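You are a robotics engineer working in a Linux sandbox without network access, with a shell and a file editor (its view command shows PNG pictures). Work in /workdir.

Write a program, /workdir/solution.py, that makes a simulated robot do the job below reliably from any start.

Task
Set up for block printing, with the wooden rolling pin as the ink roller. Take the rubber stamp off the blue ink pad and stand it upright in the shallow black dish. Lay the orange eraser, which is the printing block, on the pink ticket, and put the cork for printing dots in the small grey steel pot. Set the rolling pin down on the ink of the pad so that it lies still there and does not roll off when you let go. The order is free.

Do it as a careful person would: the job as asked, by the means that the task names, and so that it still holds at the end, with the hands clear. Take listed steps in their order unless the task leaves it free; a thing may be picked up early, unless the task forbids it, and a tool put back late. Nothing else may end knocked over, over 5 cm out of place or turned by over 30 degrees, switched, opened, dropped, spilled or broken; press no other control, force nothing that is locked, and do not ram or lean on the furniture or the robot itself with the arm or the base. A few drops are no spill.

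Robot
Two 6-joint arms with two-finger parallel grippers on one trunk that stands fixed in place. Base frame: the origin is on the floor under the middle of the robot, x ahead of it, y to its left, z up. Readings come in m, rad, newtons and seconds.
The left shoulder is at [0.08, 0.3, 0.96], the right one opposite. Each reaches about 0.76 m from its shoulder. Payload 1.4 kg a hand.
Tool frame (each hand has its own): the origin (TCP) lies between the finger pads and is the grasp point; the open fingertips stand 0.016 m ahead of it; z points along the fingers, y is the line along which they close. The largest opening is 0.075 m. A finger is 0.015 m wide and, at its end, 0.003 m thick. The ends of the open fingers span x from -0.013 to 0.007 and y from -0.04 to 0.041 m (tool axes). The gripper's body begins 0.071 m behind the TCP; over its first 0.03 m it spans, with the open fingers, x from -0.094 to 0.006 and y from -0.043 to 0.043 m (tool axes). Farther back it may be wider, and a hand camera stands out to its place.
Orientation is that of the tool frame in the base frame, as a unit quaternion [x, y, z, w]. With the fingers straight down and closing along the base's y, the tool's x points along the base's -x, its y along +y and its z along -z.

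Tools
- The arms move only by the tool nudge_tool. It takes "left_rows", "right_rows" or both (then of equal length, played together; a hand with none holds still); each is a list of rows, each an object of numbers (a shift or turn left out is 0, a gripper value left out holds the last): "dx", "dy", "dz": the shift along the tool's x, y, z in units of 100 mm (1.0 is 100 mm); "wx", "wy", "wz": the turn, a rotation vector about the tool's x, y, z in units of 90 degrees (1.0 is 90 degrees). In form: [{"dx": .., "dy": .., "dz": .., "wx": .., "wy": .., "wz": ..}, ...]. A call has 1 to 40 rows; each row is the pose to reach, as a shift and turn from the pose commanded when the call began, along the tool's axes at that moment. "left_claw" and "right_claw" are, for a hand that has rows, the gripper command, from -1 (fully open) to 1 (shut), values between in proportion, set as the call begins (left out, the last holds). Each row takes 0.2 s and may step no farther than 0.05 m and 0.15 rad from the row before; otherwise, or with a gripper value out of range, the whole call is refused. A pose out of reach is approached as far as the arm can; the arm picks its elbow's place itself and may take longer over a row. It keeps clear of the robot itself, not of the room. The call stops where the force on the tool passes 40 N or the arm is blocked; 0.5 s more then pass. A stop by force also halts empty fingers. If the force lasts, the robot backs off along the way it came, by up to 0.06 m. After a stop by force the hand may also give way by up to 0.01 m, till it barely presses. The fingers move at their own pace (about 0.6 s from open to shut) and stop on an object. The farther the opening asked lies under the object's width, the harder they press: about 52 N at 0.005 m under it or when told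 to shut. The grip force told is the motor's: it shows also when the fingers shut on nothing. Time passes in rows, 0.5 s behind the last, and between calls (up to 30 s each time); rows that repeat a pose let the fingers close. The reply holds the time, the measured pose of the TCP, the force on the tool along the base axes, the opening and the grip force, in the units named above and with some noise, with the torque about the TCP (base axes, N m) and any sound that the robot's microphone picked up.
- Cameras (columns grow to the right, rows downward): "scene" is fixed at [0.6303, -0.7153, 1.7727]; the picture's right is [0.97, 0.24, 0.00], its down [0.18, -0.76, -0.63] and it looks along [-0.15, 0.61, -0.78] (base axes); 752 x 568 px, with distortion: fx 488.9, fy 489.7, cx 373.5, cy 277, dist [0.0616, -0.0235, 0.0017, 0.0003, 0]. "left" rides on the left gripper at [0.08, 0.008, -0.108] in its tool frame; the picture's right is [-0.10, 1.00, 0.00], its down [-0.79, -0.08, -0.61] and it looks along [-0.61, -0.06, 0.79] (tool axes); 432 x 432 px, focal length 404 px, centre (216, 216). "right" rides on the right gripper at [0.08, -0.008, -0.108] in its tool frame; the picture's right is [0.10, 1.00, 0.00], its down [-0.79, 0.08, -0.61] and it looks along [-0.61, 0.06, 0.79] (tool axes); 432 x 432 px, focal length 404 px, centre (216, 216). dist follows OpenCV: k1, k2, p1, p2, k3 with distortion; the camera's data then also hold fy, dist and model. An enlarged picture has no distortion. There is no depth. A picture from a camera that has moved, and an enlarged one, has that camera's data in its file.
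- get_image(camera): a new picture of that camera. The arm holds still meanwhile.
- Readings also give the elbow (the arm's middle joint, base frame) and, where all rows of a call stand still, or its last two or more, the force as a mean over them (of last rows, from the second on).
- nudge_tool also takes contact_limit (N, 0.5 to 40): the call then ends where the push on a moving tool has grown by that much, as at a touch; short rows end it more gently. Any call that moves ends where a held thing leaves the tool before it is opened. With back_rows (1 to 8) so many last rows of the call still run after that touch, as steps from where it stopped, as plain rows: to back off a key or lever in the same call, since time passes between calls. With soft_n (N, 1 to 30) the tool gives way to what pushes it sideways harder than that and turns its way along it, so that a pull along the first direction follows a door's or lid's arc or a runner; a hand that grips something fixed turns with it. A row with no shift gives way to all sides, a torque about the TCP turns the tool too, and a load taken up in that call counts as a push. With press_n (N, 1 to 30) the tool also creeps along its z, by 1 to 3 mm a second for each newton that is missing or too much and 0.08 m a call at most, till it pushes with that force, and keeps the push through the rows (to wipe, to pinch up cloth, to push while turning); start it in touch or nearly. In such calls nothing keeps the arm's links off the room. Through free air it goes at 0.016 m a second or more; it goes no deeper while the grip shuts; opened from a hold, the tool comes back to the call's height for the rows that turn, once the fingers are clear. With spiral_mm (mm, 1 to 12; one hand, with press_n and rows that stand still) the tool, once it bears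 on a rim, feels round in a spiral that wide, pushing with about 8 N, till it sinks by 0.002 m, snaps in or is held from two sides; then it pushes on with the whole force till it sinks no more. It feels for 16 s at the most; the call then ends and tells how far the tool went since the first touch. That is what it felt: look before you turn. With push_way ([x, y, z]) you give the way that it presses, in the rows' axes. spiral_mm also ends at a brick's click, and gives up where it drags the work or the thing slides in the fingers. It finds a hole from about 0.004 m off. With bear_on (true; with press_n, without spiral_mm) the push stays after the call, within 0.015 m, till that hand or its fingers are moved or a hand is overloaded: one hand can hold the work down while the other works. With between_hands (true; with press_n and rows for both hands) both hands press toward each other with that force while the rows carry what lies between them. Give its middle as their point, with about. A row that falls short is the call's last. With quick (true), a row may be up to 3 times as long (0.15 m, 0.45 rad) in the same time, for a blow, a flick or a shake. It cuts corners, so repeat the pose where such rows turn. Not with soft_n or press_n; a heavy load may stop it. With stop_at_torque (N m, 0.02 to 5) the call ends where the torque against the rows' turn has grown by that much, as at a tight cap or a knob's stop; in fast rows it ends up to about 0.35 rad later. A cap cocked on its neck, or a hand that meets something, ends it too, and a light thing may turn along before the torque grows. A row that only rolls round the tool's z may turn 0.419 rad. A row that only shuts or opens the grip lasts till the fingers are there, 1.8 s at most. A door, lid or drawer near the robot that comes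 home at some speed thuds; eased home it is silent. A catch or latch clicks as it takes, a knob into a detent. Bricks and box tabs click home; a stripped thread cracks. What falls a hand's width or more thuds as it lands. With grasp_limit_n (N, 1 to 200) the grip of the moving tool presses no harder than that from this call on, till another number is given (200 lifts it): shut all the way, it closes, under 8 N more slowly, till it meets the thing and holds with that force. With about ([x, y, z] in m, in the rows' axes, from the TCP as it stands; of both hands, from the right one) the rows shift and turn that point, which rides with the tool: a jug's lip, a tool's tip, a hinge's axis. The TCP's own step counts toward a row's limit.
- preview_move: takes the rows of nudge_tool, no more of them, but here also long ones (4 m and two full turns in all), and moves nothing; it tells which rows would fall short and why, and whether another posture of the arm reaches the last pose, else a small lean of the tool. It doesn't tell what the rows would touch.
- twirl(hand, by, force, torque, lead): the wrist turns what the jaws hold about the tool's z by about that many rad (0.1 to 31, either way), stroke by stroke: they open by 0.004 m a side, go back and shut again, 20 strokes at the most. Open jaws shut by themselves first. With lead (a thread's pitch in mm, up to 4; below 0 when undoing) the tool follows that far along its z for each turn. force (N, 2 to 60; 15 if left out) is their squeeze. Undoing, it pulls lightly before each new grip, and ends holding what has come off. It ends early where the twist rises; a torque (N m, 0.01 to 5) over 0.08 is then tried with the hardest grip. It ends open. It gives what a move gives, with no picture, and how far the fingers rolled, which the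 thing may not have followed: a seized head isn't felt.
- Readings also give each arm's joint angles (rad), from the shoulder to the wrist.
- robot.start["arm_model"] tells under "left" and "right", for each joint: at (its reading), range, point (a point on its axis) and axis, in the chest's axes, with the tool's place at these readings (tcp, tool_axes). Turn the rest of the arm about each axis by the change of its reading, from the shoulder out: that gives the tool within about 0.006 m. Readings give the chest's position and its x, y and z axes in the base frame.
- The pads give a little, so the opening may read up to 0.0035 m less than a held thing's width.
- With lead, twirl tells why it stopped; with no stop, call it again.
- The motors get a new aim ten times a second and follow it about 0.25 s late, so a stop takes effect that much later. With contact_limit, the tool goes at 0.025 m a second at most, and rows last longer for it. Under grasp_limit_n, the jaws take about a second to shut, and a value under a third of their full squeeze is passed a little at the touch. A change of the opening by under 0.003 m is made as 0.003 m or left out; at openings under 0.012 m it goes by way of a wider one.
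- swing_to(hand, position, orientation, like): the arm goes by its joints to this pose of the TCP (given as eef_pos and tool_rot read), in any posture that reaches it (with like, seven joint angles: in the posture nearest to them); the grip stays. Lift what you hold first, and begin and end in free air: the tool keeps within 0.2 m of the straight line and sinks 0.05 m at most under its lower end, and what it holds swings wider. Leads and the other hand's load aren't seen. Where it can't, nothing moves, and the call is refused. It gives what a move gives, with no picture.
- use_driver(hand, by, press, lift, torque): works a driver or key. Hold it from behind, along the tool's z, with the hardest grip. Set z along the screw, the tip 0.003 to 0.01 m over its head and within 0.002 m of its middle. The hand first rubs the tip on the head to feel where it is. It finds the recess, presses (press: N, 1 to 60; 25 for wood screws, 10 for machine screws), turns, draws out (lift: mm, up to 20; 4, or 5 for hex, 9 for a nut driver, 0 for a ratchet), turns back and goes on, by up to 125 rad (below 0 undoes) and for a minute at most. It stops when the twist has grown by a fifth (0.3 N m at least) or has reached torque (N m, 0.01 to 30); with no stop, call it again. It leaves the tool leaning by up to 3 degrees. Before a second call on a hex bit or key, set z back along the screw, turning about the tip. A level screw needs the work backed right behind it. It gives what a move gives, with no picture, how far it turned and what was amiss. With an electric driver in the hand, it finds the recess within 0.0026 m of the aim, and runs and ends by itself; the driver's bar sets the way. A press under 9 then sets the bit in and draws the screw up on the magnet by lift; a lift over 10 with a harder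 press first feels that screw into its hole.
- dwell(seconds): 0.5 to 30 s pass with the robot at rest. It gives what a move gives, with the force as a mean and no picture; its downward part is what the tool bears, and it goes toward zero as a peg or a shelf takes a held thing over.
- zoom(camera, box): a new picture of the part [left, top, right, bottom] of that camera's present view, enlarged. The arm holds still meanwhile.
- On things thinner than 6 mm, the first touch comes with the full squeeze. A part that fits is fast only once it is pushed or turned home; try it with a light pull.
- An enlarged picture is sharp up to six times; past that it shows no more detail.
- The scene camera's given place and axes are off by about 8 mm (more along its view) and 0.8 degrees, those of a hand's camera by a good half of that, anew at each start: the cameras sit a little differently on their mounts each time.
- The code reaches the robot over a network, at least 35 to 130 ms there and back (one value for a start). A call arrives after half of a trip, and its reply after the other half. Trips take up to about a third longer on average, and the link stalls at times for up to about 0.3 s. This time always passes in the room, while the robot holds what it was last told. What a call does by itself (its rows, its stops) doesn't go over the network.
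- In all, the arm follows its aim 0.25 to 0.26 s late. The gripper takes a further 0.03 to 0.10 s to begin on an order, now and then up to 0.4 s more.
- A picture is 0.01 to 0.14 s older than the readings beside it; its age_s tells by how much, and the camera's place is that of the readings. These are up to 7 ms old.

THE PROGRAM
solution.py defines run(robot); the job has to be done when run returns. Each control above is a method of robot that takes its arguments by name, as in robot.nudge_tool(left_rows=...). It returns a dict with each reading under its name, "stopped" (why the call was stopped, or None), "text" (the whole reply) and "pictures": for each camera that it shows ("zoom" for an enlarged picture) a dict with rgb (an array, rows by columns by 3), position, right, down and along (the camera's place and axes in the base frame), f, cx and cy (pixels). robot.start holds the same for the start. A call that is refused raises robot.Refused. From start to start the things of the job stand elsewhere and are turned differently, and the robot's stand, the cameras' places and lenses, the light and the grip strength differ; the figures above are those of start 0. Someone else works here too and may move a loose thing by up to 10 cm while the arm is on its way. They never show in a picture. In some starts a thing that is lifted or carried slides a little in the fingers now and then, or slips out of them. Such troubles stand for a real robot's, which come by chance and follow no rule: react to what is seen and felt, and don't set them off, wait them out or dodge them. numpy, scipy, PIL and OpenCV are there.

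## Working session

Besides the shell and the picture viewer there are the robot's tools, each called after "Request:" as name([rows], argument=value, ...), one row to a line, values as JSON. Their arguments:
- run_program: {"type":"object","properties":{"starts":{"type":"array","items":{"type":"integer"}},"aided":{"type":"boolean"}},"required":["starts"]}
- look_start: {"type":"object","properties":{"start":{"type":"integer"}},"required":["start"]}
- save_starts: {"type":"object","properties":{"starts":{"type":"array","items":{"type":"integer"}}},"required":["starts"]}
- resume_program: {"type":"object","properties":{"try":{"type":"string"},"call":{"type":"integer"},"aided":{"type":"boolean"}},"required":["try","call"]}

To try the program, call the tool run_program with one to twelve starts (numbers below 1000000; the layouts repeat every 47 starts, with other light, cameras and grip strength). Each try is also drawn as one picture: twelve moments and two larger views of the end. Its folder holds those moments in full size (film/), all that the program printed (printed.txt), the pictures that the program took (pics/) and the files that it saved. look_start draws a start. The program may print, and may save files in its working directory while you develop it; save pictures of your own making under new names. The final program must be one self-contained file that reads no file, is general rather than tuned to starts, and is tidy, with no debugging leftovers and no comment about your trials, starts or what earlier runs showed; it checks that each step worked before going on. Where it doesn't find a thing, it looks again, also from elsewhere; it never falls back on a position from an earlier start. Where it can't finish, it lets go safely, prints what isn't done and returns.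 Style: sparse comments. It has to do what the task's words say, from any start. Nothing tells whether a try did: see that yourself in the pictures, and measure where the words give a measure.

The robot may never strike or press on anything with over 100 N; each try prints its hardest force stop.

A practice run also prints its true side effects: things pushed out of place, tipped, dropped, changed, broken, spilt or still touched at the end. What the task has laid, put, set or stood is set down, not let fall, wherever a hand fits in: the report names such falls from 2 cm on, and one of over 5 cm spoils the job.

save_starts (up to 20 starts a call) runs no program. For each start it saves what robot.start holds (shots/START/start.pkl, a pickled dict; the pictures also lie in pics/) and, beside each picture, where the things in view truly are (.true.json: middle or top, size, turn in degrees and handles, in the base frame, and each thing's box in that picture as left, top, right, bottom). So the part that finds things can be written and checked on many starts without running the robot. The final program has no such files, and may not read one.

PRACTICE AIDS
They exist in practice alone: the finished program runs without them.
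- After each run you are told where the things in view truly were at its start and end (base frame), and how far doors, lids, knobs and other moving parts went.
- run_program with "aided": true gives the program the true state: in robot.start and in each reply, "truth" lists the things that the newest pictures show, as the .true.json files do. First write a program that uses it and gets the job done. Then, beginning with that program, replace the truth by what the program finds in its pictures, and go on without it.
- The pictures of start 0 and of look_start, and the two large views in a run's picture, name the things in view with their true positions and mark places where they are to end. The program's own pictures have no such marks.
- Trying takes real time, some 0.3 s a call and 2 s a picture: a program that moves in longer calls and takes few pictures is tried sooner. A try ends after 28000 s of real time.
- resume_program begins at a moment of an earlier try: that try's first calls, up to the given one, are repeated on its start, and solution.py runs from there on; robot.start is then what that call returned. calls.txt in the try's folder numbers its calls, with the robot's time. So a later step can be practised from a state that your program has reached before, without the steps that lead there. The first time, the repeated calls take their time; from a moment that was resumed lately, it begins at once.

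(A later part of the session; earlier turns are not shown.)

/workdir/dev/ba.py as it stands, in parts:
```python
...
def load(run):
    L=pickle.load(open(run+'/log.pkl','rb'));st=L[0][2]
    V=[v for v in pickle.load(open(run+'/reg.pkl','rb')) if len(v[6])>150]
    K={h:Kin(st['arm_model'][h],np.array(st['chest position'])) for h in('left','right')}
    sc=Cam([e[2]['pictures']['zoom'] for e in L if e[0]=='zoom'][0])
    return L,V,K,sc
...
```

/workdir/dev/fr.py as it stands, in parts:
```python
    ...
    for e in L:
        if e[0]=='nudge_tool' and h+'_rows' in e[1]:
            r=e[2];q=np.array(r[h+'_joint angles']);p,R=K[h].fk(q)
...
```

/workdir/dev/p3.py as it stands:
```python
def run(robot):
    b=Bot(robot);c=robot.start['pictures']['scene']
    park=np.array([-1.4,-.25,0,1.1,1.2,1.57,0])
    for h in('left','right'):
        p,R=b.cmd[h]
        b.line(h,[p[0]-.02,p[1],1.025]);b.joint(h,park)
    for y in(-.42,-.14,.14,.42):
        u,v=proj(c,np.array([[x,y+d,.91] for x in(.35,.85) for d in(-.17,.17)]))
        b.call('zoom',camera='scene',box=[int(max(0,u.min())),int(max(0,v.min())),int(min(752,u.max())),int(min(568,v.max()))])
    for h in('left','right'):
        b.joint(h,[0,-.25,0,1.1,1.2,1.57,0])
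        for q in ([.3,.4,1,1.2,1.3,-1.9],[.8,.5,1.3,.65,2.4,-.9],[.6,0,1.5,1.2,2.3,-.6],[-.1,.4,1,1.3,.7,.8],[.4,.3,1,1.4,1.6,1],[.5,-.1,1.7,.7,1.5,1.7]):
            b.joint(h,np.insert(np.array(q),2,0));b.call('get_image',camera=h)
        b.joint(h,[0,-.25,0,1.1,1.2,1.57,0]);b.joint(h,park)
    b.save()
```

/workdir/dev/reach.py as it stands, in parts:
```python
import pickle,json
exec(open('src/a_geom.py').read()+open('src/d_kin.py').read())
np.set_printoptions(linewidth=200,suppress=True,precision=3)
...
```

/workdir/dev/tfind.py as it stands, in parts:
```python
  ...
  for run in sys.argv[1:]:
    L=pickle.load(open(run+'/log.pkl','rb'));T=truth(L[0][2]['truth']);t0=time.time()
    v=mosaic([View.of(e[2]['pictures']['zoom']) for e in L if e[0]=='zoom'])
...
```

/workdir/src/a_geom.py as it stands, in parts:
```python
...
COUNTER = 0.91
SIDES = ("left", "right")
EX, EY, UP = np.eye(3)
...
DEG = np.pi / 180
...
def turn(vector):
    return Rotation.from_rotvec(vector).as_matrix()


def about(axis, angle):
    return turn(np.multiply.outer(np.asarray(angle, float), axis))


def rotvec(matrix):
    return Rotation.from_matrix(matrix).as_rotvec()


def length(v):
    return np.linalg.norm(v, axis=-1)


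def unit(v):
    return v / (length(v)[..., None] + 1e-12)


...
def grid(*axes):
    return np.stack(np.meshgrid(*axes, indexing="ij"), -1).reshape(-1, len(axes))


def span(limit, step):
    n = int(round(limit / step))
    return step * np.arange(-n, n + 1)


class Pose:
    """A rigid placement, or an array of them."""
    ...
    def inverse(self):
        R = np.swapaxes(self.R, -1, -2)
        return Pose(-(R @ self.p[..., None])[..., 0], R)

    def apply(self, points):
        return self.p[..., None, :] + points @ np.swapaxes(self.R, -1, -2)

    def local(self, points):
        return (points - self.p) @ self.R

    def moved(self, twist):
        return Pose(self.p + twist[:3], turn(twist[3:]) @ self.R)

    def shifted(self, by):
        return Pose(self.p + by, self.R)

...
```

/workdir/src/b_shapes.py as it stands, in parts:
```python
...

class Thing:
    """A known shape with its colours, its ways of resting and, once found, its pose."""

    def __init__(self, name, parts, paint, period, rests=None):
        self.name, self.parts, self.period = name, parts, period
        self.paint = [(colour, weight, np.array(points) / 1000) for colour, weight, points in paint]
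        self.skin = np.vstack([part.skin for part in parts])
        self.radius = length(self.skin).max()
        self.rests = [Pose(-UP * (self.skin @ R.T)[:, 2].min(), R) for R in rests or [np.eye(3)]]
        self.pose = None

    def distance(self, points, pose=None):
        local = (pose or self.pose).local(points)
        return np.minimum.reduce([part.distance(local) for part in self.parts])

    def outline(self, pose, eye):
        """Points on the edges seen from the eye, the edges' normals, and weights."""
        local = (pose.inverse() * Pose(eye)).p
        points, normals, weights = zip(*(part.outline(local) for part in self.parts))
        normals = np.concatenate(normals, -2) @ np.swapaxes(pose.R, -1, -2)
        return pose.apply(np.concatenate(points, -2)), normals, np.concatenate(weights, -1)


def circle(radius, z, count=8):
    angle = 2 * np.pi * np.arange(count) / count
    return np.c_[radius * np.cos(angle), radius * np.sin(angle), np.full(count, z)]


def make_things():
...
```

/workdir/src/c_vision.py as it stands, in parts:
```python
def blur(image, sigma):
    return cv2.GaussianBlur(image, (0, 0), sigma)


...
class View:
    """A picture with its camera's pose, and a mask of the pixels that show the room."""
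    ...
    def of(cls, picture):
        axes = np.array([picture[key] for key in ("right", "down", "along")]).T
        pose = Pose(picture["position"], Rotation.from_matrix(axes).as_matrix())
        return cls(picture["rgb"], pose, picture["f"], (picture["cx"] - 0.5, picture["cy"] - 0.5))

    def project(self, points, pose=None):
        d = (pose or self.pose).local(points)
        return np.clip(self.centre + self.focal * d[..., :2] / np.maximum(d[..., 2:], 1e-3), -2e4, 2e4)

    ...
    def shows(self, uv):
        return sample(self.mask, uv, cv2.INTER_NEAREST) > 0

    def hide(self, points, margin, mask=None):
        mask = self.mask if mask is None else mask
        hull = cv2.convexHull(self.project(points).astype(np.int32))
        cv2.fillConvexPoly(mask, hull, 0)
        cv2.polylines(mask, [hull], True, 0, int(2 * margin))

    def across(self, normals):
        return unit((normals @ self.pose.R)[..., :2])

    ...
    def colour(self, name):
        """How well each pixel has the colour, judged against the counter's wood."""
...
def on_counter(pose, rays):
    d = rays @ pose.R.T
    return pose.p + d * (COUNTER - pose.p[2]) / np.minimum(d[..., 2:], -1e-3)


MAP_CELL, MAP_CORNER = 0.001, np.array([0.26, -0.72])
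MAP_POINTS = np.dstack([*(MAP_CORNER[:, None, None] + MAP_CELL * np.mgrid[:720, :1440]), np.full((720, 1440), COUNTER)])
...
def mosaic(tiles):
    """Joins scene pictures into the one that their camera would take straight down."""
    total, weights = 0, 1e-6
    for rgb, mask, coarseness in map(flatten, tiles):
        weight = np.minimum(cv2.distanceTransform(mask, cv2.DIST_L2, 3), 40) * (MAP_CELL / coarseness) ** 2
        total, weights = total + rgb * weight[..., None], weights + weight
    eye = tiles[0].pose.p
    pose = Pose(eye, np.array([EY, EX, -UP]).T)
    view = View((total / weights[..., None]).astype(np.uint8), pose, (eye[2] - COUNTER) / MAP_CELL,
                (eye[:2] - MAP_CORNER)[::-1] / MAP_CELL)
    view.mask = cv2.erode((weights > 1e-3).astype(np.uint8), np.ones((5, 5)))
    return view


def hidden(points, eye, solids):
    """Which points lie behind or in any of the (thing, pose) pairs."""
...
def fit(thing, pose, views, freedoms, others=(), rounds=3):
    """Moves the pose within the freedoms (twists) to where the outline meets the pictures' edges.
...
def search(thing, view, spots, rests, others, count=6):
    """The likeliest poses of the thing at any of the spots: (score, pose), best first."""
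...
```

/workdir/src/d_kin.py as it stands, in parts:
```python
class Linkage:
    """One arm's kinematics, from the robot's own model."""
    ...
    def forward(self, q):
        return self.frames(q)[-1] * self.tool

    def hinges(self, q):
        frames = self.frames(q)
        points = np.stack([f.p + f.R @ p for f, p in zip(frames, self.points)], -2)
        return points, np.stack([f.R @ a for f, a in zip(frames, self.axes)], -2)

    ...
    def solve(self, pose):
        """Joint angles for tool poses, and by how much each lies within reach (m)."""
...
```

View /workdir/dev/s.png

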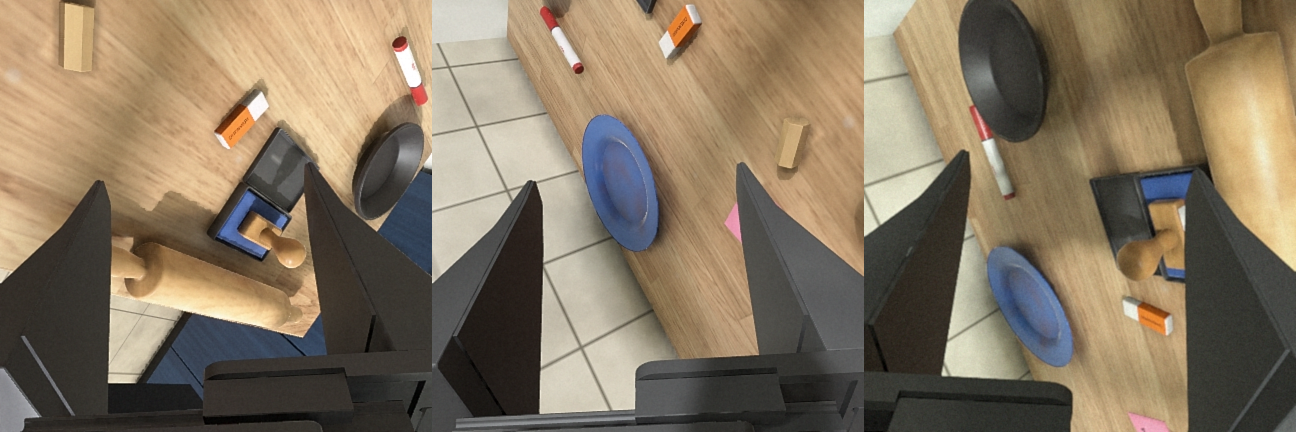

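```bash
cd /workdir; python3 - <<'E'
import re
s=open('src/c_vision.py').read()
a=s.index('MAP_CELL, MAP_CORNER');b=s.index('    eye = tiles[0].pose.p')
s=s[:a]+'''MAP_CELL, MAP_CORNER, MAP_SIZE = 0.001, np.array([0.26, -0.72, COUNTER]), (1440, 720)


def flatten(view, image):
    """An image of the view laid onto the counter's plane: rows go along x, columns along y."""
    lens = np.c_[view.focal * np.eye(3, 2), np.r_[view.centre, 1]]
    plane = np.c_[EY * MAP_CELL, EX * MAP_CELL, MAP_CORNER - view.pose.p]
    return cv2.warpPerspective(image, lens @ view.pose.R.T @ plane, MAP_SIZE,
                               flags=cv2.INTER_LINEAR | cv2.WARP_INVERSE_MAP)


def mosaic(tiles):
    """Joins scene pictures into the one that their camera would take straight down."""
    total, weights = 0, 1e-6
    for tile in tiles:
        inside = np.minimum(cv2.distanceTransform(tile.mask, cv2.DIST_L2, 3), 40)
        weight = flatten(tile, np.float32(inside * (MAP_CELL / tile.coarseness()) ** 2))
        total, weights = total + flatten(tile, tile.rgb) * weight[..., None], weights + weight
'''+s[b:]
s=s.replace("(eye[:2] - MAP_CORNER)[::-1] / MAP_CELL)","(eye - MAP_CORNER)[1::-1] / MAP_CELL)")
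s=s.replace('''    def across(self, normals):''','''    def coarseness(self):
        """The length of each pixel on the counter."""
        rays = self.rays(np.dstack(np.indices(self.mask.shape)[::-1]))
        dip = np.maximum(-unit(rays) @ self.pose.R[2], 1e-3)
        return (self.pose.p[2] - COUNTER) / self.focal / dip ** 2

    def across(self, normals):''')
open('src/c_vision.py','w').write(s)
s=open('src/a_geom.py').read()
s=s.replace('''    def shifted(self, by):''','''    def twist_to(self, other):
        return np.concatenate([other.p - self.p, rotvec(other.R @ np.swapaxes(self.R, -1, -2))], -1)

    def shifted(self, by):''')
open('src/a_geom.py','w').write(s)
s=open('src/b_shapes.py').read()
s=s.replace('''class Thing:''','''class Wire:
    """A line of edges, through corners in mm, with no body."""

    def __init__(self, corners, step):
        corners = np.array(corners) / 1000
        rows = []
        for start, run in zip(corners, np.diff(corners, axis=0)):
            n = max(1, int(length(run) / step))
            rows += [(start + run * (k + 0.5) / n, unit(run)) for k in range(n)]
        self.skin, self.tangents = map(np.array, zip(*rows))

    def distance(self, points):
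        return np.ones(points.shape[:-1])

    def outline(self, eye):
        return self.skin, np.cross(unit(eye - self.skin), self.tangents), np.ones(len(self.skin))


class Thing:''')
s+='''FINGER_EDGE = np.array([(-33, 38.7, -13), (-14, 37.65, 8), (-6, 37.5, 16), (5.7, 37.25, 16), (6.3, 39.9, 15.7),
                        (10.4, 42.3, -16), (12.2, 46.25, -30)])
FINGER_PLATE = np.array([(6.5, 16, 2.5), (-6, 16, 2.5), (-21, 0, 3.5), (-47, -28, 9), (-100, -57, 18),
                         (17, -60, 18), (12.2, -30, 9), (10.4, -16, 5)]) / 1000  # x, z, thickness


def finger_corners(gap, side):
    x, z, thick = FINGER_PLATE.T
    return np.vstack([np.c_[x, side * (gap / 2 + share * thick), z] for share in (0, 1)])


def hand_balls(gap):
    """Centres and radii of balls that fill the hand, in its tool frame."""
    finger = [(5.3, 14.8, 1.2), (-5, 14.8, 1.2), (6, 7, 1.6), (-12, 8, 1.6), (7, -1, 1.8), (-19, 0, 1.8),
              (7.5, -9, 2.2), (-26, -7, 2.2), (8, -16, 2.5), (-33, -15, 3), (8, -24, 3.6), (-39, -22, 3.6),
              (8, -32, 4.6), (-45, -30, 4.6), (-12, -14, 2.5), (-18, -30, 4.6), (8, -44, 6.5), (-62, -42, 6.5),
              (-28, -45, 6.5), (8, -58, 9), (-88, -58, 9), (-40, -60, 9)]
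    balls = [(x, side * (500 * gap + r), z, r) for x, z, r in finger for side in (-1, 1)]
    balls += [(x, y, -86, 17) for x in (-79, -44, -9) for y in (-34, 0, 34)]
    balls += [(-44, 0, z, 36) for z in (-120, -155, -190)]
    balls += [(10, 0, -120, 10), (35, 0, -120, 10), (60, 0, -120, 10), (89, 0, -119, 21)]
    balls = np.array(balls) / 1000
    return balls[:, :3], balls[:, 3]


'''
open('src/b_shapes.py','w').write(s)
E
cat > src/e_grain.py <<'E'
def grain(view, things):
    """The wood's fine pattern laid onto the map, and where it shows."""
    coarseness = view.coarseness()
    wood = np.uint8(view.mask * (view.colour("wood") > 0.8) * (coarseness < 0.004))
    for thing in things:
        view.hide(thing.pose.apply(thing.skin), 5, wood)
    light = blur(view.tones[..., 0], np.clip(0.4 * MAP_CELL / np.median(coarseness), 0.3, 1.2))
    weight = cv2.erode(np.float32(flatten(view, 255 * wood) > 250), np.ones((3, 3)))
    mean = lambda image, sigma: blur(image * weight, sigma) / (blur(weight, sigma) + 1e-4)
    light = flatten(view, light)
    fine = mean(light, 1) - mean(light, 4)
    return np.clip(fine / np.sqrt(mean(fine ** 2, 10) + 1e-5), -2.5, 2.5) * weight, weight


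def grain_matches(chart, view, things, half, reach, step):
    """Rays of the view, the points of the chart that look the same, and how alike they are."""
    pattern, weight = grain(view, things)
    filled = cv2.blur(weight, (2 * half + 1,) * 2)
    wide, rows = half + reach, []
    for i, j in wide + step * np.argwhere(filled[wide:-wide:step, wide:-wide:step] > 0.7):
        patch = pattern[i - half:i + half + 1, j - half:j + half + 1]
        likeness = cv2.matchTemplate(chart[i - wide:i + wide + 1, j - wide:j + wide + 1], patch, cv2.TM_CCORR)
        a, b = np.unravel_index(likeness.argmax(), likeness.shape)
        if not (0 < a < 2 * reach and 0 < b < 2 * reach):
            continue
        n = likeness[a - 1:a + 2, b - 1:b + 2]
        skew = (n[2, 0] + n[0, 2] - n[0, 0] - n[2, 2]) / 4
        curve = np.array([[2 * n[1, 1] - n[2, 1] - n[0, 1], skew], [skew, 2 * n[1, 1] - n[1, 2] - n[1, 0]]])
        if np.linalg.det(curve) > 0:
            peak = np.clip(np.linalg.solve(curve, [n[2, 1] - n[0, 1], n[1, 2] - n[1, 0]]) / 2, -1, 1)
            rows.append((i, j, 0, i + a - reach + peak[0], j + b - reach + peak[1], 0, n[1, 1] / patch.size))
    rows = np.array(rows).reshape(-1, 7)
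    rays = unit(view.pose.local(MAP_CORNER + MAP_CELL * rows[:, :3]))
    return rays, MAP_CORNER + MAP_CELL * rows[:, 3:6], rows[:, 6]


def misfit(pose, rays, points):
    """Distances on the counter, in units of a match's accuracy across and along the grain."""
    return (on_counter(pose, rays) - points)[:, :2] / [0.0004, 0.0009]


def consensus(pose, rays, points):
    """The turn of the camera that most matches agree on, and which these are."""
    a, b = rays @ pose.R.T, unit(points - pose.p)
    pairs = np.random.default_rng(0).integers(len(a), size=(6000, 2))
    first, second = (a[pairs].prod(1).sum(-1), b[pairs].prod(1).sum(-1))
    pairs = pairs[(abs(np.arccos(first.clip(-1, 1)) - np.arccos(second.clip(-1, 1))) < 0.025) & (first < 0.995)]

    def triad(v):
        u, w = unit(v[:, 0] + v[:, 1]), unit(v[:, 0] - v[:, 1])
        return np.stack([u, w, np.cross(u, w)], -1)

    turns = np.vstack([triad(b[pairs[:1500]]) @ triad(a[pairs[:1500]]).transpose(0, 2, 1), [np.eye(3)]])
    agree = np.array([length(a @ R.T - b) < 0.018 for R in turns[np.trace(turns, 0, 1, 2) > 2.95]])
    best = agree.sum(1).argmax()
    return Pose(pose.p, turns[np.trace(turns, 0, 1, 2) > 2.95][best] @ pose.R), agree[best]


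def register(chart, view, things, rough):
    """Corrects the view's pose by the wood's grain; returns the matches, or None if they are too few."""
    given = view.pose
    doubt = np.repeat([0.03, 0.2] if rough else [0.002, 0.006], 3)
    stages = [(16, 55, 12, 5), (12, 12, 12, 4), (12, 6, 12, 2)] if rough else [(12, 10, 8, 3)]
    for half, reach, step, scale in stages + [(10, 3, 10 if rough else 7, 1)]:
        rays, points, likeness = grain_matches(chart, view, things, half, reach, step)
        keep = likeness > 0.25
        if reach > 20 and len(rays) > 10:
            view.pose, keep = consensus(view.pose, rays, points)
        if keep.sum() < 8:
            break
        rays, points = rays[keep], points[keep]
        residuals = lambda x: np.r_[misfit(given.moved(x), rays, points).ravel() / scale, 2 * x / doubt]
        view.pose = given.moved(least_squares(residuals, given.twist_to(view.pose), loss="cauchy", x_scale=0.01).x)
        good = length(misfit(view.pose, rays, points)) < 2.5
        if scale == 1 and good.sum() > max(40 if rough else 15, 0.4 * len(likeness)):
            return rays[good], points[good]
    view.pose = given
    return None


def adjust(scene, arms, shots):
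    """Fits the arms' errors to their shots (arm, angles, view, matches); returns the scene camera's twist."""
    terms = []
    for arm, q, view, (rays, points) in shots:
        some = np.linspace(0, len(rays) - 1, 60).astype(int)
        rays, points = rays[some], points[some]
        here = misfit(view.pose, rays, points)
        slope = np.array([(misfit(view.pose.moved(1e-5 * e), rays, points) - here).ravel() for e in np.eye(6)]).T / 1e-5
        modes, gains, _ = np.linalg.svd(slope * np.repeat([0.001, 0.003], 3), full_matrices=False)
        whiten = np.eye(len(modes)) - modes * (1 - 1 / np.hypot(1, gains)) @ modes.T
        terms.append((view.pose, rays, scene.local(points), slope, whiten))
    doubt = np.concatenate([np.repeat([0.02, 0.014], 3)] + [Arm.DOUBT] * len(arms))

    def residuals(x):
        x, rows = x * doubt, []
        for arm, errors in zip(arms, x[6:].reshape(len(arms), -1)):
            arm.errors = errors
            own = [i for i, shot in enumerate(shots) if shot[0] is arm]
            cameras = arm.camera(np.array([shots[i][1] for i in own]))
            for n, i in enumerate(own):
                pose, rays, scene_rays, slope, whiten = terms[i]
                gaps = misfit(pose, rays, on_counter(scene.moved(x[:6]), scene_rays)).ravel()
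                rows.append(whiten @ (gaps + slope @ pose.twist_to(cameras[n])))
        return np.concatenate(rows + [x / doubt])

    x = least_squares(residuals, np.zeros(len(doubt)), max_nfev=12).x
    residuals(x)
    return x[:6] * doubt[:6]


E
cat > src/f_arm.py <<'E'
class Arm:
    """One arm: its readings, their errors, and its moves. Poses here are true ones."""

    # Spread of the errors: joint offsets, joint sag per lever, shift of the base, twist of the camera.
    DOUBT = np.r_[[0.035] * 6, [0.015] * 6, [0.002] * 3, [0.004] * 3, [0.008] * 3]

    def __init__(self, robot, side):
        self.robot, self.side = robot, side
        self.linkage = Linkage(robot.start["arm_model"][side], np.array(robot.start["chest position"]))
        self.errors, self.tip, self.drift = np.zeros(len(self.DOUBT)), Pose(), Pose()
        self.read(robot.start)
        self.mount = self.reading.inverse() * View.of(robot.start["pictures"][side]).pose

    def read(self, reply):
        value = lambda name: reply[f"{self.side}_{name}"]
        self.reading = Pose(value("eef_pos"), Rotation.from_quat(value("tool_rot")).as_matrix())
        self.q, self.gap = self.linkage.solve(self.reading)[0], value("finger_gap")

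    def deviation(self, q):
        points, axes = self.linkage.hinges(q)
        levers = (np.cross(UP, points[..., -1:, :] - points) * axes).sum(-1)
        return self.errors[:6] + self.errors[6:12] * levers

    def flange(self, q):
        return self.linkage.forward(q + self.deviation(q)).shifted(self.errors[12:15])

    def camera(self, q):
        return self.flange(q) * self.mount.moved(self.errors[15:])

    def tool(self, q):
        return self.drift * self.flange(q) * self.tip

    def picture(self, picture):
        """The angles at which the hand's picture was taken, and the picture with the hand masked."""
        view = View.of(picture)
        q = self.linkage.solve(view.pose * self.mount.inverse())[0]
        view.pose = self.camera(q)
        view.mask[340:] = 0
        for side in (-1, 1):
            view.hide((self.flange(q) * self.tip).apply(finger_corners(self.gap, side)), 3 if self.errors.any() else 14)
        return q, view

    def find_fingers(self, pictures):
        """Places the open fingers by their outline in the hand's pictures."""
        stand = Pose(2 * UP)
        views = [View.of(picture) for picture in pictures]
        for view in views:
            view.pose = stand * self.mount.moved(self.errors[15:])
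        fingers = Thing("fingers", [Wire(FINGER_EDGE * [1, side, 1], 0.003) for side in (-1, 1)], [], 0)
        pose, score, _ = fit(fingers, stand, views, np.diag([0.006] * 3 + [0, 0, 0.03])[[0, 1, 2, 5]], rounds=4)
        self.tip = pose.shifted(-stand.p)
        return score


E
cat > dev/load.py <<'E'
import pickle,json,sys,time,glob
exec(''.join(open(f).read() for f in sorted(glob.glob('/workdir/src/*.py'))))
np.set_printoptions(linewidth=200,suppress=True,precision=2)
NM={'ticket':'laundry ticket','pad':'ink pad_top','dish':'dark dish','pot':'small steel pot','pin':'rolling pin','stamp':'rubber stamp','eraser':'eraser','cork':'cork'}
def truth(T): return {t['name']+('_top' if 'top' in t else ''):t for t in T}
def draw(view,things,im=None):
    im=view.rgb[...,::-1].copy() if im is None else im
    for t in things:
        if t.pose is None: continue
        P,N,W=t.outline(t.pose,view.pose.p);k=(W>0)&~hidden(P,view.pose.p,[(t,t.pose)])
        for u in view.project(P[k]): cv2.circle(im,(int(round(u[0])),int(round(u[1]))),1,(0,255,0),-1)
    return im
class Fake:
    def __init__(s,start): s.start=start
E
cat > dev/tcal.py <<'E'
exec(open('dev/load.py').read())
def findall(v):
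    th=make_things()
    for n,t in th.items():
        spots=grid(np.arange(.36,.84,.005),np.arange(-.62,.62,.005),[COUNTER])
        if n=='stamp': spots=grid(span(.02,.004),span(.02,.004),[.014])+th['pad'].pose.p
        r=search(t,v,spots,t.rests,[(x,x.pose) for x in th.values() if x.pose]);t.pose=r[0][1];t.score=r[0][0]
    return th
for run in sys.argv[1:]:
    L=pickle.load(open(run+'/log.pkl','rb'));T=truth(L[0][2]['truth']);t0=time.time()
    tiles=[View.of(e[2]['pictures']['zoom']) for e in L if e[0]=='zoom'];v=mosaic(tiles)
    th=findall(v);chart=grain(v,th.values())[0];t1=time.time()
    arms={h:Arm(Fake(L[0][2]),h) for h in SIDES};shots=[];o='';pics={h:[] for h in SIDES};extra=[]
    for e in L:
        if e[0]=='get_image' and e[1]['camera']!='scene':
            h=e[1]['camera'];a=arms[h];p=e[2]['pictures'][h]
            if '008' in run and len(pics[h])>=7: extra.append((a,p));continue
            pics[h].append(p);q,w=a.picture(p);m=register(chart,w,th.values(),True)
            o+=f' {len(m[0]) if m else 0}'
            if m: shots.append((a,q,w,m))
    t2=time.time();x=adjust(tiles[0].pose,list(arms.values()),shots);t3=time.time()
    print(run,o,f'{t1-t0:.0f} {t2-t1:.0f} {t3-t2:.0f}s scene',x[:3]*1e3,x[3:]/DEG)
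    for h,a in arms.items():
        s=a.find_fingers(pics[h]);print('  ',h[0],'dq',a.errors[:6]/DEG,'base',a.errors[12:15]*1e3,'mount',a.errors[15:18]*1e3,'tip',a.tip.p*1e3,rotvec(a.tip.R)[2].round(3),s.round(2))
    for t in tiles: t.pose=t.pose.moved(x)
    v=mosaic(tiles);th=findall(v);chart=grain(v,th.values())[0]
    print('  ',' '.join(f"{n}{t.score:.2f}({e[0]:.0f},{e[1]:.0f})" for n,t in th.items() for tr in [T[NM[n]]] for e in [(t.pose.p[:2]-tr.get('centre',tr.get('top'))[:2])*1e3]))
    E=[]
    for a,p in extra or [(arms[h],p) for h in SIDES for p in pics[h][:3]]:
        q,w=a.picture(p);c=w.pose;m=register(chart,w,th.values(),False)
        E.append(a.tool(q).twist_to(w.pose*c.inverse()*a.tool(q))*np.repeat([1e3,1/DEG],3) if m else np.full(6,np.nan))
    print('   drift rms',np.sqrt(np.nanmean(np.square(E),0)),'max',np.nanmax(np.abs(E),0),'fail',np.isnan(E)[:,0].sum(),len(E))
E
python3 dev/tcal.py runs/008_start{3,12,26} runs/009_start{2,4,5}
```

```text
runs/008_start3  563 445 460 385 506 185 524 664 532 599 570 460 264 663 4 8 0s scene [-21.55   5.55  -4.75] [0.19 0.09 0.1 ]
   l dq [ 0.49 -0.19  0.22  1.11  0.42  1.02] base [-0.37 -1.73 -2.28] mount [-4.17 -1.55  7.05] tip [-3.6   0.   -2.64] -0.01 0.89
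   r dq [-0.79 -0.04  0.6   2.42 -0.4  -4.14] base [0.59 1.67 0.17] mount [ 1.29  3.23 -6.41] tip [-2.88  0.72  0.48] -0.01 0.9
   ticket0.94(-5,-6) pad0.72(-10,-1) dish0.80(-12,-1) pot0.68(-1,-9) pin0.74(-6,-2) stamp0.66(-7,-2) eraser0.86(-3,-6) cork0.70(-7,-5)
   drift rms [0.86 2.02 1.14 0.25 0.44 0.16] max [2.32 3.94 2.34 0.56 0.72 0.4 ] fail 0 26
runs/008_start12  474 497 590 430 496 257 475 556 530 577 361 696 232 599 4 8 0s scene [ 28.11 -19.03  -1.08] [-0.69 -0.17 -0.4 ]
   l dq [ 0.76  0.07 -0.57 -2.92 -0.33 -2.08] base [-0.97 -1.45 -0.95] mount [ 3.13 -0.99 -2.05] tip [-2.4   0.48 -3.6 ] 0.0 0.9
   r dq [-1.06 -0.05 -0.02 -0.96 -0.12 -0.33] base [ 0.69  1.64 -0.47] mount [-0.09  5.71  4.99] tip [-2.4   1.2   0.48] -0.01 0.96
   ticket0.93(14,-12) pad0.71(6,-8) dish0.71(7,-2) pot0.69(15,-4) pin0.72(10,-4) stamp0.65(9,-7) eraser0.80(10,-6) cork0.66(12,-6)
   drift rms [0.98 1.56 1.44 0.26 0.38 0.16] max [2.25 3.64 3.07 0.65 0.56 0.34] fail 0 26
runs/008_start26  541 497 464 480 466 523 444 517 627 584 604 568 271 560 4 7 0s scene [ 19.53   4.32 -21.31] [-0.27  0.22  1.25]
   l dq [-0.51  0.47 -0.88 -0.82 -0.12  1.95] base [ 0.77 -1.52 -0.32] mount [-0.22  1.08 -5.43] tip [ 0.  -1.2 -2.4] 0.0 0.8
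   r dq [ 0.83 -0.54  0.45 -2.57  1.96 -0.08] base [-0.96  1.47 -0.19] mount [-1.33  3.49 -5.48] tip [-2.4  -0.48 -1.2 ] 0.0 0.86
   ticket0.95(5,1) pad0.74(0,1) dish0.73(5,2) pot0.71(5,-4) pin0.69(9,3) stamp0.62(8,2) eraser0.78(6,-1) cork0.60(6,0)
   drift rms [1.8  1.6  1.62 0.2  0.25 0.14] max [3.39 2.96 3.86 0.42 0.46 0.29] fail 0 26
runs/009_start2  519 486 636 475 464 564 401 541 537 710 0 644 4 8 0s scene [ 5.59 -8.77  1.02] [-1.09  0.58 -1.08]
   l dq [-0.2  -0.56  0.68 -2.07 -0.32 -4.53] base [-1.1  -4.56 -2.34] mount [4.5  2.91 4.57] tip [-1.92  0.   -3.36] 0.01 0.76
   r dq [-0.06 -0.22  0.41 -1.06  0.4  -2.23] base [ 1.04  4.65 -0.66] mount [0.79 2.21 1.38] tip [-1.04  2.08 -1.04] 0.005 0.8
   ticket0.93(5,-3) pad0.79(2,-1) dish0.70(7,7) pot0.72(5,0) pin0.72(6,1) stamp0.67(6,-2) eraser0.77(6,1) cork0.65(5,-1)
   drift rms [0.94 1.47 0.64 0.14 0.12 0.24] max [1.38 2.47 0.91 0.21 0.24 0.31] fail 0 6
runs/009_start4  600 561 738 734 802 828 814 476 680 649 578 704 4 8 0s scene [ 5.66 13.13  0.92] [-0.13 -0.13  1.07]
   l dq [-1.16 -0.66  1.34 -1.22 -1.37  0.05] base [ 1.05 -3.49 -0.38] mount [-3.05 -3.48  0.17] tip [ 0.   -1.2  -1.44] -0.01 0.88
   r dq [ 0.78 -0.19  0.18 -1.3   1.46 -0.39] base [-1.11  3.36 -1.37] mount [ 5.72 -1.45 -3.66] tip [-1.2  -0.72 -1.2 ] 0.0 0.75
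   ticket0.93(0,2) pad0.66(9,6) dish0.77(2,7) pot0.64(1,-4) pin0.79(6,4) stamp0.64(4,6) eraser0.62(-3,1) cork0.62(4,-0)
   drift rms [0.52 1.92 0.58 0.17 0.12 0.26] max [0.9  3.1  0.73 0.3  0.21 0.36] fail 0 6
runs/009_start5  630 536 581 834 609 733 533 405 509 542 556 667 4 8 0s scene [-24.2    4.6   -7.23] [0.73 0.48 1.05]
   l dq [-1.08  0.19  0.61  2.62  0.99  3.41] base [ 1.44 -2.64  0.3 ] mount [ 1.26 -2.11 -4.25] tip [-0.48 -1.2   1.92] 0.0 0.91
   r dq [ 1.52 -0.47  0.6  -1.05  2.08 -0.14] base [-1.2   2.59 -0.73] mount [-8.79 -3.32  8.22] tip [-0.72 -0.72 -4.32] -0.009 0.75
   ticket0.94(-9,5) pad0.70(1,4) dish0.65(2,8) pot0.72(-9,6) pin0.70(0,4) stamp0.58(-1,3) eraser0.82(-7,9) cork0.64(-5,8)
   drift rms [0.67 1.85 0.93 0.11 0.12 0.24] max [1.22 3.19 1.74 0.15 0.18 0.41] fail 0 6
```

```bash
cd /workdir; cat > dev/ttrue.py <<'E'
exec(open('dev/tcal.py').read().split('for run in')[0])
OUT={}
for run in sys.argv[1:]:
    L=pickle.load(open(run+'/log.pkl','rb'));T=truth(L[0][2]['truth'])
    tiles=[View.of(e[2]['pictures']['zoom']) for e in L if e[0]=='zoom'];s0=tiles[0].pose
    for it in range(3):
        v=mosaic(tiles);th=findall(v);s=tiles[0].pose
        H={'ticket':.001,'pad':.01,'dish':.03,'pot':.06,'stamp':.045,'eraser':.01,'cork':.01}
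        A=np.array([np.r_[th[n].pose.p[:2],COUNTER+h] for n,h in H.items()]);B=np.array([T[NM[n]].get('centre',T[NM[n]].get('top'))[:2] for n in H])
        def f(x):
            m=s.moved(x);d=s.local(A)@m.R.T;P=m.p+d*((A[:,2]-m.p[2])/d[:,2])[:,None]
            return np.r_[((P[:,:2]-B)/.001).ravel(),s0.twist_to(m)/np.repeat([.02,.014],3)]
        r=least_squares(f,np.zeros(6),loss='soft_l1',x_scale=.01)
        for t in tiles:t.pose=t.pose.moved(r.x)
    print(run,s0.twist_to(tiles[0].pose)*np.repeat([1e3,1/DEG],3),r.fun[:14])
    v=mosaic(tiles);th=findall(v);chart=grain(v,th.values())[0]
    arms={h:Arm(Fake(L[0][2]),h) for h in SIDES};D=[];sg={h:np.zeros(6) for h in SIDES};prev={h:arms[h].q for h in SIDES}
    for e in L:
        if e[0]=='nudge_tool':
            for h in SIDES:
                arms[h].read(e[2]);sg[h]=np.clip(sg[h]+(arms[h].q-prev[h])/.008,-1,1);prev[h]=arms[h].q
        if e[0]=='get_image' and e[1]['camera']!='scene':
            h=e[1]['camera'];a=arms[h];q,w=a.picture(e[2]['pictures'][h]);m=register(chart,w,th.values(),True)
            if m:D.append((h,q,w.pose.p,w.pose.R,sg[h],m))
    OUT[run]=(L[0][2],D,tiles[0].pose.p,tiles[0].pose.R)
pickle.dump(OUT,open('dev/true.pkl','wb'))
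E
python3 dev/ttrue.py runs/008_start{3,12,26}
cat > dev/tmodel.py <<'E'
exec(open('dev/load.py').read())
OUT=pickle.load(open('dev/true.pkl','rb'))
for run,(st,D,_,_) in OUT.items():
  for h in SIDES:
    a=Arm(Fake(st),h);d=[x for x in D if x[0]==h];Q=np.array([x[1] for x in d]);C=Pose([x[2] for x in d],[x[3] for x in d]);S=np.array([x[4] for x in d])
    print(run,h,len(d))
    for name in ('base','lash','gain','both'):
        def f(x):
            a.errors=x[:21]*Arm.DOUBT;a.errors[12:15]*=(name=='base')*3
            q=Q+S*x[21:27]*.005*(name in('lash','both'))+(Q-Q.mean(0))*x[27:33]*.02*(name in('gain','both'))
            m=Pose([0,0,.16]);t=(a.camera(q)*m).twist_to(C*m)
            return np.r_[(t/np.repeat([.0005,.002],3)).ravel(),x]
        r=least_squares(f,np.zeros(33));x=r.x
        print('  ',name,'rms',np.sqrt((r.fun[:-33].reshape(-1,6)**2).mean(0))*np.repeat([.5,.002/DEG],3),{'base':x[12:15]*6,'lash':x[21:27]*.005/DEG,'gain':x[27:]*2,'both':np.r_[x[21:27]*.005/DEG,x[27:]*2]}[name])
E
python3 dev/tmodel.py
```

```text
runs/008_start3 [ 6.6   0.51 16.42 -0.03  0.64  0.83] [-0.43  0.99  0.17 -0.04 -0.17 -0.42  0.32 -0.89 -0.01  0.63  0.35  0.48 -0.24 -0.7 ]
runs/008_start12 [ -1.99 -10.79   7.13  -0.48  -0.96   0.33] [ 0.98 -3.01  0.19 -1.01  0.76  0.93  0.33  2.19 -1.41 -1.36 -1.34  0.47 -0.18  0.53]
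runs/008_start26 [ 11.91  10.81 -10.33  -0.53   0.63   0.67] [ 0.6   0.7   0.09 -0.41  0.26 -0.22 -0.2  -0.77 -0.24  1.4  -0.52 -2.62  0.01  1.06]
runs/008_start3 left 20
   base rms [0.54 1.38 0.82 0.37 0.12 0.24] [ 0.01 -1.66 -2.01]
   lash rms [0.59 1.29 0.74 0.39 0.14 0.19] [-0.07 -0.03  0.08  0.08 -0.04 -0.18]
   gain rms [0.59 1.28 0.84 0.38 0.13 0.22] [ 0.31  0.06  0.41  0.34 -0.3  -0.06]
   both rms [0.59 1.09 0.74 0.39 0.13 0.17] [-0.13 -0.03  0.08  0.05 -0.03 -0.1   0.89  0.34  0.19  0.12 -0.15 -0.05]
runs/008_start3 right 20
   base rms [0.59 0.81 1.1  0.24 0.11 0.16] [10.18  2.27 -2.17]
   lash rms [1.15 1.63 1.67 0.32 0.27 0.17] [-0.12  0.    0.09  0.01 -0.   -0.07]
   gain rms [0.92 1.43 1.54 0.33 0.28 0.24] [-0.97  0.09  1.15  0.83  0.1   0.1 ]
   both rms [0.92 1.32 1.5  0.31 0.28 0.24] [-0.07 -0.06 -0.04  0.02 -0.05 -0.25 -0.83  0.26  1.3   0.96  0.21  0.17]
runs/008_start12 left 20
   base rms [0.7  0.79 1.43 0.3  0.13 0.21] [-16.56  -0.35  -4.15]
   lash rms [2.08 2.5  2.5  0.38 0.45 0.29] [ 0.11 -0.25 -0.39 -0.09  0.03 -0.18]
   gain rms [1.81 1.8  2.17 0.37 0.5  0.38] [ 1.91 -0.94 -2.31 -0.85  0.12 -0.06]
   both rms [1.82 1.67 2.22 0.34 0.47 0.36] [-0.06 -0.23 -0.2  -0.21 -0.02  0.01  2.19 -0.28 -2.42 -0.51  0.22 -0.09]
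runs/008_start12 right 20
   base rms [1.56 1.41 1.87 0.23 0.17 0.2 ] [-5.16  5.26 -5.3 ]
   lash rms [1.22 1.51 2.01 0.31 0.29 0.31] [-0.13 -0.21 -0.2   0.   -0.01  0.1 ]
   gain rms [1.41 1.77 1.98 0.3  0.27 0.33] [-0.18 -0.66 -1.66 -1.12 -0.1   0.08]
   both rms [1.24 1.54 1.89 0.29 0.28 0.3 ] [-0.16 -0.15 -0.09  0.01  0.    0.12  0.44 -0.1  -1.28 -1.13 -0.04  0.03]
runs/008_start26 left 20
   base rms [0.45 0.75 0.52 0.2  0.09 0.18] [-3.    2.52 -2.06]
   lash rms [0.84 1.   0.74 0.21 0.17 0.14] [-0.04 -0.02 -0.1  -0.01 -0.   -0.11]
   gain rms [0.5  0.95 0.65 0.2  0.17 0.19] [ 0.35 -0.59 -1.   -0.33  0.04 -0.09]
   both rms [0.58 0.75 0.64 0.2  0.16 0.15] [-0.1  -0.02 -0.01 -0.06 -0.02  0.01  0.83 -0.56 -1.15 -0.23  0.14 -0.1 ]
runs/008_start26 right 20
   base rms [2.05 1.17 1.4  0.17 0.74 0.14] [-12.32   6.86   0.92]
   lash rms [2.61 1.65 1.69 0.3  0.9  0.26] [-0.12 -0.15 -0.15 -0.03 -0.02  0.09]
   gain rms [2.66 1.87 1.57 0.29 0.91 0.3 ] [-0.07 -0.27 -0.96 -0.94 -0.43  0.08]
   both rms [2.62 1.62 1.59 0.28 0.9  0.26] [-0.15 -0.12 -0.1  -0.02  0.04  0.09  0.47  0.21 -0.59 -0.89 -0.43  0.05]
```

```bash
cd /workdir; cat > dev/tmodel.py <<'E'
exec(open('dev/load.py').read())
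OUT=pickle.load(open('dev/true.pkl','rb'))
def frames(K,q,ex):
    pose=Pose()
    for j,(point,axis,angle) in enumerate(zip(K.points,K.axes,np.moveaxis(q-K.at,-1,0))):
        R=turn(ex[j,3:])@about(axis,angle)
        pose=pose*Pose(point+ex[j,:3]-R@point,R)
    return pose*K.tool
for run,(st,D,sp,sR) in OUT.items():
  scene=Pose(sp,sR);arms={h:Arm(Fake(st),h) for h in SIDES};terms=[]
  for h,q,p,R,S,(rays,points) in D:
        c=Pose(p,R);some=np.linspace(0,len(rays)-1,60).astype(int);rays,points=rays[some],points[some]
        here=misfit(c,rays,points);slope=np.array([(misfit(c.moved(1e-5*e),rays,points)-here).ravel() for e in np.eye(6)]).T/1e-5
        modes,gains,_=np.linalg.svd(slope*np.repeat([0.0005,0.0015],3),full_matrices=False)
        terms.append((c,rays,scene.local(points),slope,np.eye(len(modes))-modes*(1-1/np.hypot(1,gains))@modes.T,np.linalg.pinv(slope)))
  print(run)
  for name in ('','lash','gain','kin','base','lash gain','lash kin','lash grav','lash focal'):
    N=21+6+6+36+6+1
    def f(x,rep=False):
        rows=[];E=[];s=scene.moved(x[:6]*np.repeat([.02,.014],3))
        for k,h in enumerate(SIDES):
            a=arms[h];y=x[6+N*k:][:N];own=[i for i,d in enumerate(D) if d[0]==h]
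            Q=np.array([D[i][1] for i in own]);S=np.array([D[i][4] for i in own])
            a.errors=y[:21]*Arm.DOUBT;a.errors[12:15]*=('base' in name)*3
            q=Q+a.deviation(Q)+S*y[21:27]*.005*('lash' in name)+(Q-Q.mean(0))*y[27:33]*.02*('gain' in name)
            if 'grav' in name:
                P,A=a.linkage.hinges(Q);hand=a.linkage.forward(Q).apply(np.array([[-.03,0,-.1]]));tq=(np.cross(UP,hand-P)*A).sum(-1)
                q=q+np.tanh(tq/.01)*y[69:75]*.005
            cam=frames(a.linkage,q,y[33:69].reshape(6,6)*np.repeat([.002,.008],3)*('kin' in name)).shifted(a.errors[12:15])*a.mount.moved(a.errors[15:])
            for n,i in enumerate(own):
                c,rays,sr,slope,W,pi=terms[i]
                if 'focal' in name: rays=rays*[1,1,1+.02*y[75]]
                g=misfit(c,rays,on_counter(s,sr)).ravel()+slope@c.twist_to(cam[n]);rows.append(W@g)
                if rep:t=pi@g;E.append(np.r_[(t[:3]+np.cross(t[3:],c.R[:,2]*.14))*1e3,t[3:]/DEG])
        return np.array(E) if rep else np.concatenate(rows+[x])
    x=np.zeros(6+2*N)
    act=[i for i in range(len(x)) if abs(f(x+1e-3*np.eye(len(x))[i])[:-len(x)]-f(x)[:-len(x)]).max()>0]
    for it in range(3):
        r=f(x);J=np.array([(f(x+1e-4*np.eye(len(x))[i])-r)/1e-4 for i in act]).T;x[act]-=np.linalg.solve(J.T@J,J.T@r)
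    print(f'  {name:10s} chi {np.sum(f(x)**2):.0f} rms',np.sqrt((f(x,1)**2).mean(0)),'scene',x[:3]*20,x[3:6]*.014/DEG,'mount',x[21:24]*4,x[21+N:24+N]*4, x[[81,81+N]]*2 if 'focal' in name else '')
    if name=='lash': print('       lash',x[27:33]*.005/DEG,x[27+N:33+N]*.005/DEG)
E
python3 dev/tmodel.py
```

```text
runs/008_start3
             chi 3509 rms [0.58 1.02 0.81 0.23 0.09 0.16] scene [-29.68  -9.77  -9.43] [ 0.31 -0.4  -1.02] mount [-1.71 -1.2   6.65] [ 5.12  2.38 -9.46] 
  lash       chi 3421 rms [0.51 0.92 0.77 0.23 0.1  0.13] scene [-29.98  -8.8  -11.09] [ 0.31 -0.4  -1.06] mount [-1.85 -1.16  6.97] [ 4.86  2.38 -9.27] 
       lash [-0.08 -0.04  0.07  0.05 -0.02 -0.19] [-0.05 -0.03 -0.02  0.03  0.01 -0.12]
  gain       chi 3480 rms [0.51 0.98 0.8  0.23 0.09 0.16] scene [-29.93 -12.58  -5.45] [ 0.3  -0.4  -1.03] mount [-1.35 -1.18  6.72] [ 5.56  2.34 -9.55] 
  kin        chi 3125 rms [0.44 0.77 0.55 0.15 0.07 0.13] scene [-37.85  20.51 -40.  ] [ 0.23 -0.45 -0.59] mount [-5.09 -1.62  3.6 ] [ 1.54  2.37 -9.22] 
  base       chi 3382 rms [0.48 0.89 0.73 0.22 0.1  0.16] scene [-18.07   3.76 -16.49] [ 0.27 -0.42 -0.16] mount [-2.51 -1.35  5.76] [  4.57   2.45 -11.22] 
  lash gain  chi 3375 rms [0.46 0.87 0.75 0.23 0.09 0.12] scene [-30.17 -11.13  -7.14] [ 0.29 -0.4  -1.04] mount [-1.6  -1.19  7.39] [ 5.23  2.34 -9.21] 
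  lash kin   chi 3046 rms [0.39 0.64 0.56 0.16 0.07 0.08] scene [-38.07  21.07 -41.15] [ 0.23 -0.44 -0.64] mount [-5.32 -1.61  4.18] [ 1.3   2.43 -8.93] 
  lash grav  chi 3420 rms [0.51 0.92 0.77 0.23 0.1  0.13] scene [-29.89  -8.76 -11.04] [ 0.31 -0.4  -1.05] mount [-1.84 -1.16  6.96] [ 4.87  2.38 -9.28] 
  lash focal chi 3418 rms [0.51 0.91 0.77 0.22 0.1  0.13] scene [-30.29  -8.95 -11.69] [ 0.33 -0.41 -1.06] mount [-2.08 -1.2   7.27] [ 4.57  2.39 -8.93] [-0.12 -0.11]
runs/008_start12
             chi 3028 rms [0.58 0.88 0.79 0.2  0.09 0.15] scene [32.97 -5.27 -4.62] [-0.37  0.67 -1.06] mount [ 4.43 -0.37 -1.97] [3.53 4.79 2.33] 
  lash       chi 2927 rms [0.45 0.65 0.76 0.2  0.1  0.11] scene [33.84 -7.11 -6.53] [-0.37  0.68 -1.09] mount [ 4.15 -0.36 -1.54] [3.22 4.8  2.56] 
       lash [-0.08 -0.02  0.05  0.02  0.02 -0.13] [-0.1  -0.04 -0.03  0.02  0.03 -0.1 ]
  gain       chi 3008 rms [0.58 0.89 0.8  0.2  0.09 0.15] scene [32.88 -5.33 -4.26] [-0.37  0.66 -1.08] mount [ 4.42 -0.37 -1.64] [3.61 4.75 2.16] 
  kin        chi 2733 rms [0.52 0.74 0.54 0.11 0.08 0.12] scene [ 14.58 -18.55 -23.72] [-0.31  0.65 -0.78] mount [ 1.17 -0.72 -2.4 ] [-0.01  4.64  1.2 ] 
  base       chi 2988 rms [0.58 0.86 0.75 0.2  0.09 0.15] scene [21.04  0.68 -6.66] [-0.35  0.68 -0.19] mount [ 4.09 -0.38 -2.35] [3.25 4.8  1.66] 
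  lash gain  chi 2886 rms [0.42 0.68 0.75 0.19 0.1  0.11] scene [33.18 -6.65 -5.55] [-0.36  0.66 -1.1 ] mount [ 4.12 -0.39 -0.84] [3.3  4.79 2.64] 
  lash kin   chi 2637 rms [0.39 0.49 0.54 0.1  0.08 0.08] scene [ 15.67 -19.71 -25.12] [-0.3   0.65 -0.79] mount [ 0.79 -0.68 -1.7 ] [-0.33  4.79  1.6 ] 
  lash grav  chi 2925 rms [0.44 0.65 0.76 0.19 0.1  0.11] scene [33.81 -7.05 -6.53] [-0.38  0.68 -1.09] mount [ 4.14 -0.35 -1.54] [3.23 4.8  2.55] 
  lash focal chi 2920 rms [0.46 0.65 0.76 0.19 0.1  0.11] scene [33.8  -6.77 -6.69] [-0.38  0.69 -1.08] mount [ 3.78 -0.4  -1.08] [3.47 4.79 2.24] [-0.17  0.11]
runs/008_start26
             chi 5751 rms [1.49 1.15 1.42 0.18 0.52 0.18] scene [11.09 -8.12  0.74] [ 0.15 -0.13  0.83] mount [ 2.07  2.95 -6.45] [ 0.61  3.49 -7.74] 
  lash       chi 5596 rms [1.48 0.95 1.44 0.18 0.51 0.13] scene [12.16 -7.5  -1.72] [ 0.16 -0.12  0.74] mount [ 1.67  2.9  -5.73] [ 0.19  3.56 -7.39] 
       lash [-0.09 -0.01  0.06  0.03 -0.   -0.12] [-0.12 -0.14 -0.17 -0.08 -0.04 -0.13]
  gain       chi 5712 rms [1.45 1.15 1.41 0.18 0.52 0.17] scene [11.3  -8.01 -0.33] [ 0.16 -0.13  0.77] mount [ 1.88  2.88 -5.9 ] [ 0.41  3.45 -8.06] 
  kin        chi 5101 rms [1.26 0.83 1.32 0.1  0.48 0.14] scene [  5.33   3.21 -30.58] [ 0.14 -0.24  0.61] mount [-2.24  2.39 -6.16] [-3.81  3.35 -7.93] 
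  base       chi 5649 rms [1.41 1.09 1.4  0.19 0.52 0.17] scene [ 7.9  -6.88  0.05] [ 0.12 -0.16  0.37] mount [ 1.97  3.03 -7.08] [ 0.32  3.39 -7.16] 
  lash gain  chi 5560 rms [1.47 0.99 1.42 0.18 0.51 0.12] scene [12.01 -7.42 -1.82] [ 0.15 -0.13  0.75] mount [ 1.58  2.85 -5.03] [ 0.12  3.56 -7.64] 
  lash kin   chi 4990 rms [1.33 0.7  1.35 0.1  0.46 0.12] scene [  5.85   4.02 -32.69] [ 0.14 -0.24  0.51] mount [-2.72  2.39 -5.51] [-4.13  3.54 -7.72] 
  lash grav  chi 5579 rms [1.48 0.96 1.45 0.18 0.51 0.13] scene [12.18 -7.41 -1.57] [ 0.16 -0.12  0.75] mount [ 1.69  2.92 -5.78] [ 0.2   3.59 -7.44] 
  lash focal chi 5589 rms [1.48 0.94 1.45 0.18 0.51 0.14] scene [12.26 -7.9  -2.02] [ 0.18 -0.11  0.74] mount [ 1.47  2.86 -5.46] [-0.13  3.58 -6.99] [-0.1  -0.14]
```

```bash
cd /workdir; python3 - <<'E'
s=open('dev/tmodel.py').read()
s=s.replace("for name in ('','lash','gain','kin','base','lash gain','lash kin','lash grav','lash focal'):","for name in ('lash kin',):")
s=s.replace("for h,q,p,R,S,(rays,points) in D:","if '26' in run: D=[d for i,d in enumerate(D) if len(d[5][0])>250]\n  for h,q,p,R,S,(rays,points) in D:")
s=s[:s.index("    for it in range(3):")]+'''    kin=[i for i in act if i>=6 and 33<=(i-6)%N<69];core=[i for i in act if i not in kin]
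    for it in range(3):
        r=f(x);J=np.array([(f(x+1e-4*np.eye(len(x))[i])-r)/1e-4 for i in core]).T;x[core]-=np.linalg.solve(J.T@J,J.T@r)
    r=f(x);K=np.array([(f(x+1e-4*np.eye(len(x))[i])-r)/1e-4 for i in kin]).T;K[-len(x):]*=.1
    K-=J@np.linalg.lstsq(J,K,rcond=None)[0];val=-(K.T@r)/(K*K).sum(0);gain=(K.T@r)**2/(K*K).sum(0)
    G.append(gain.reshape(2,36));V.append(val.reshape(2,36)*np.tile(np.repeat([2,.008/DEG],3),6))
G=np.vstack(G);V=np.vstack(V)
for i in np.argsort(-G.sum(0))[:10]: print('joint',i//6,'x y z rx ry rz'.split()[i%6],G[:,i].round(),V[:,i])
'''
s=s.replace("for run,(st","G=[];V=[]\nfor run,(st")
open('dev/tmodel2.py','w').write(s)
E
python3 dev/tmodel2.py
```

```text
runs/008_start3
runs/008_start12
runs/008_start26
joint 0 ry [157. 109. 140.  77. 145.  60.] [-0.99 -0.87 -0.94 -0.72 -0.99 -0.65]
joint 0 y [49. 49. 23. 23. 86. 86.] [-3.84  3.84 -2.6   2.6  -5.03  5.03]
joint 0 rx [44. 26. 19. 20. 62. 34.] [ 0.4  -0.33  0.27 -0.29  0.48 -0.41]
joint 1 rx [41. 42. 19. 30. 38. 31.] [ 0.52 -0.52  0.35 -0.42  0.52 -0.47]
joint 4 y [21. 34.  9. 27. 28. 48.] [-2.04  3.36 -1.35  2.93 -2.36  4.11]
joint 2 y [21. 33.  9. 27. 28. 49.] [-2.04  3.28 -1.35  2.93 -2.36  4.11]
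joint 1 y [21. 28.  9. 27. 28. 49.] [-2.03  3.07 -1.35  2.93 -2.36  4.11]
joint 3 y [21. 27.  9. 27. 28. 49.] [-2.03  3.02 -1.35  2.93 -2.36  4.11]
joint 1 x [37. 24. 13.  8. 43. 16.] [5.67 3.88 3.57 2.47 6.38 3.61]
joint 5 y [27. 23. 12. 10. 39. 27.] [-1.61  1.69 -1.07  1.15 -2.07  1.89]
```

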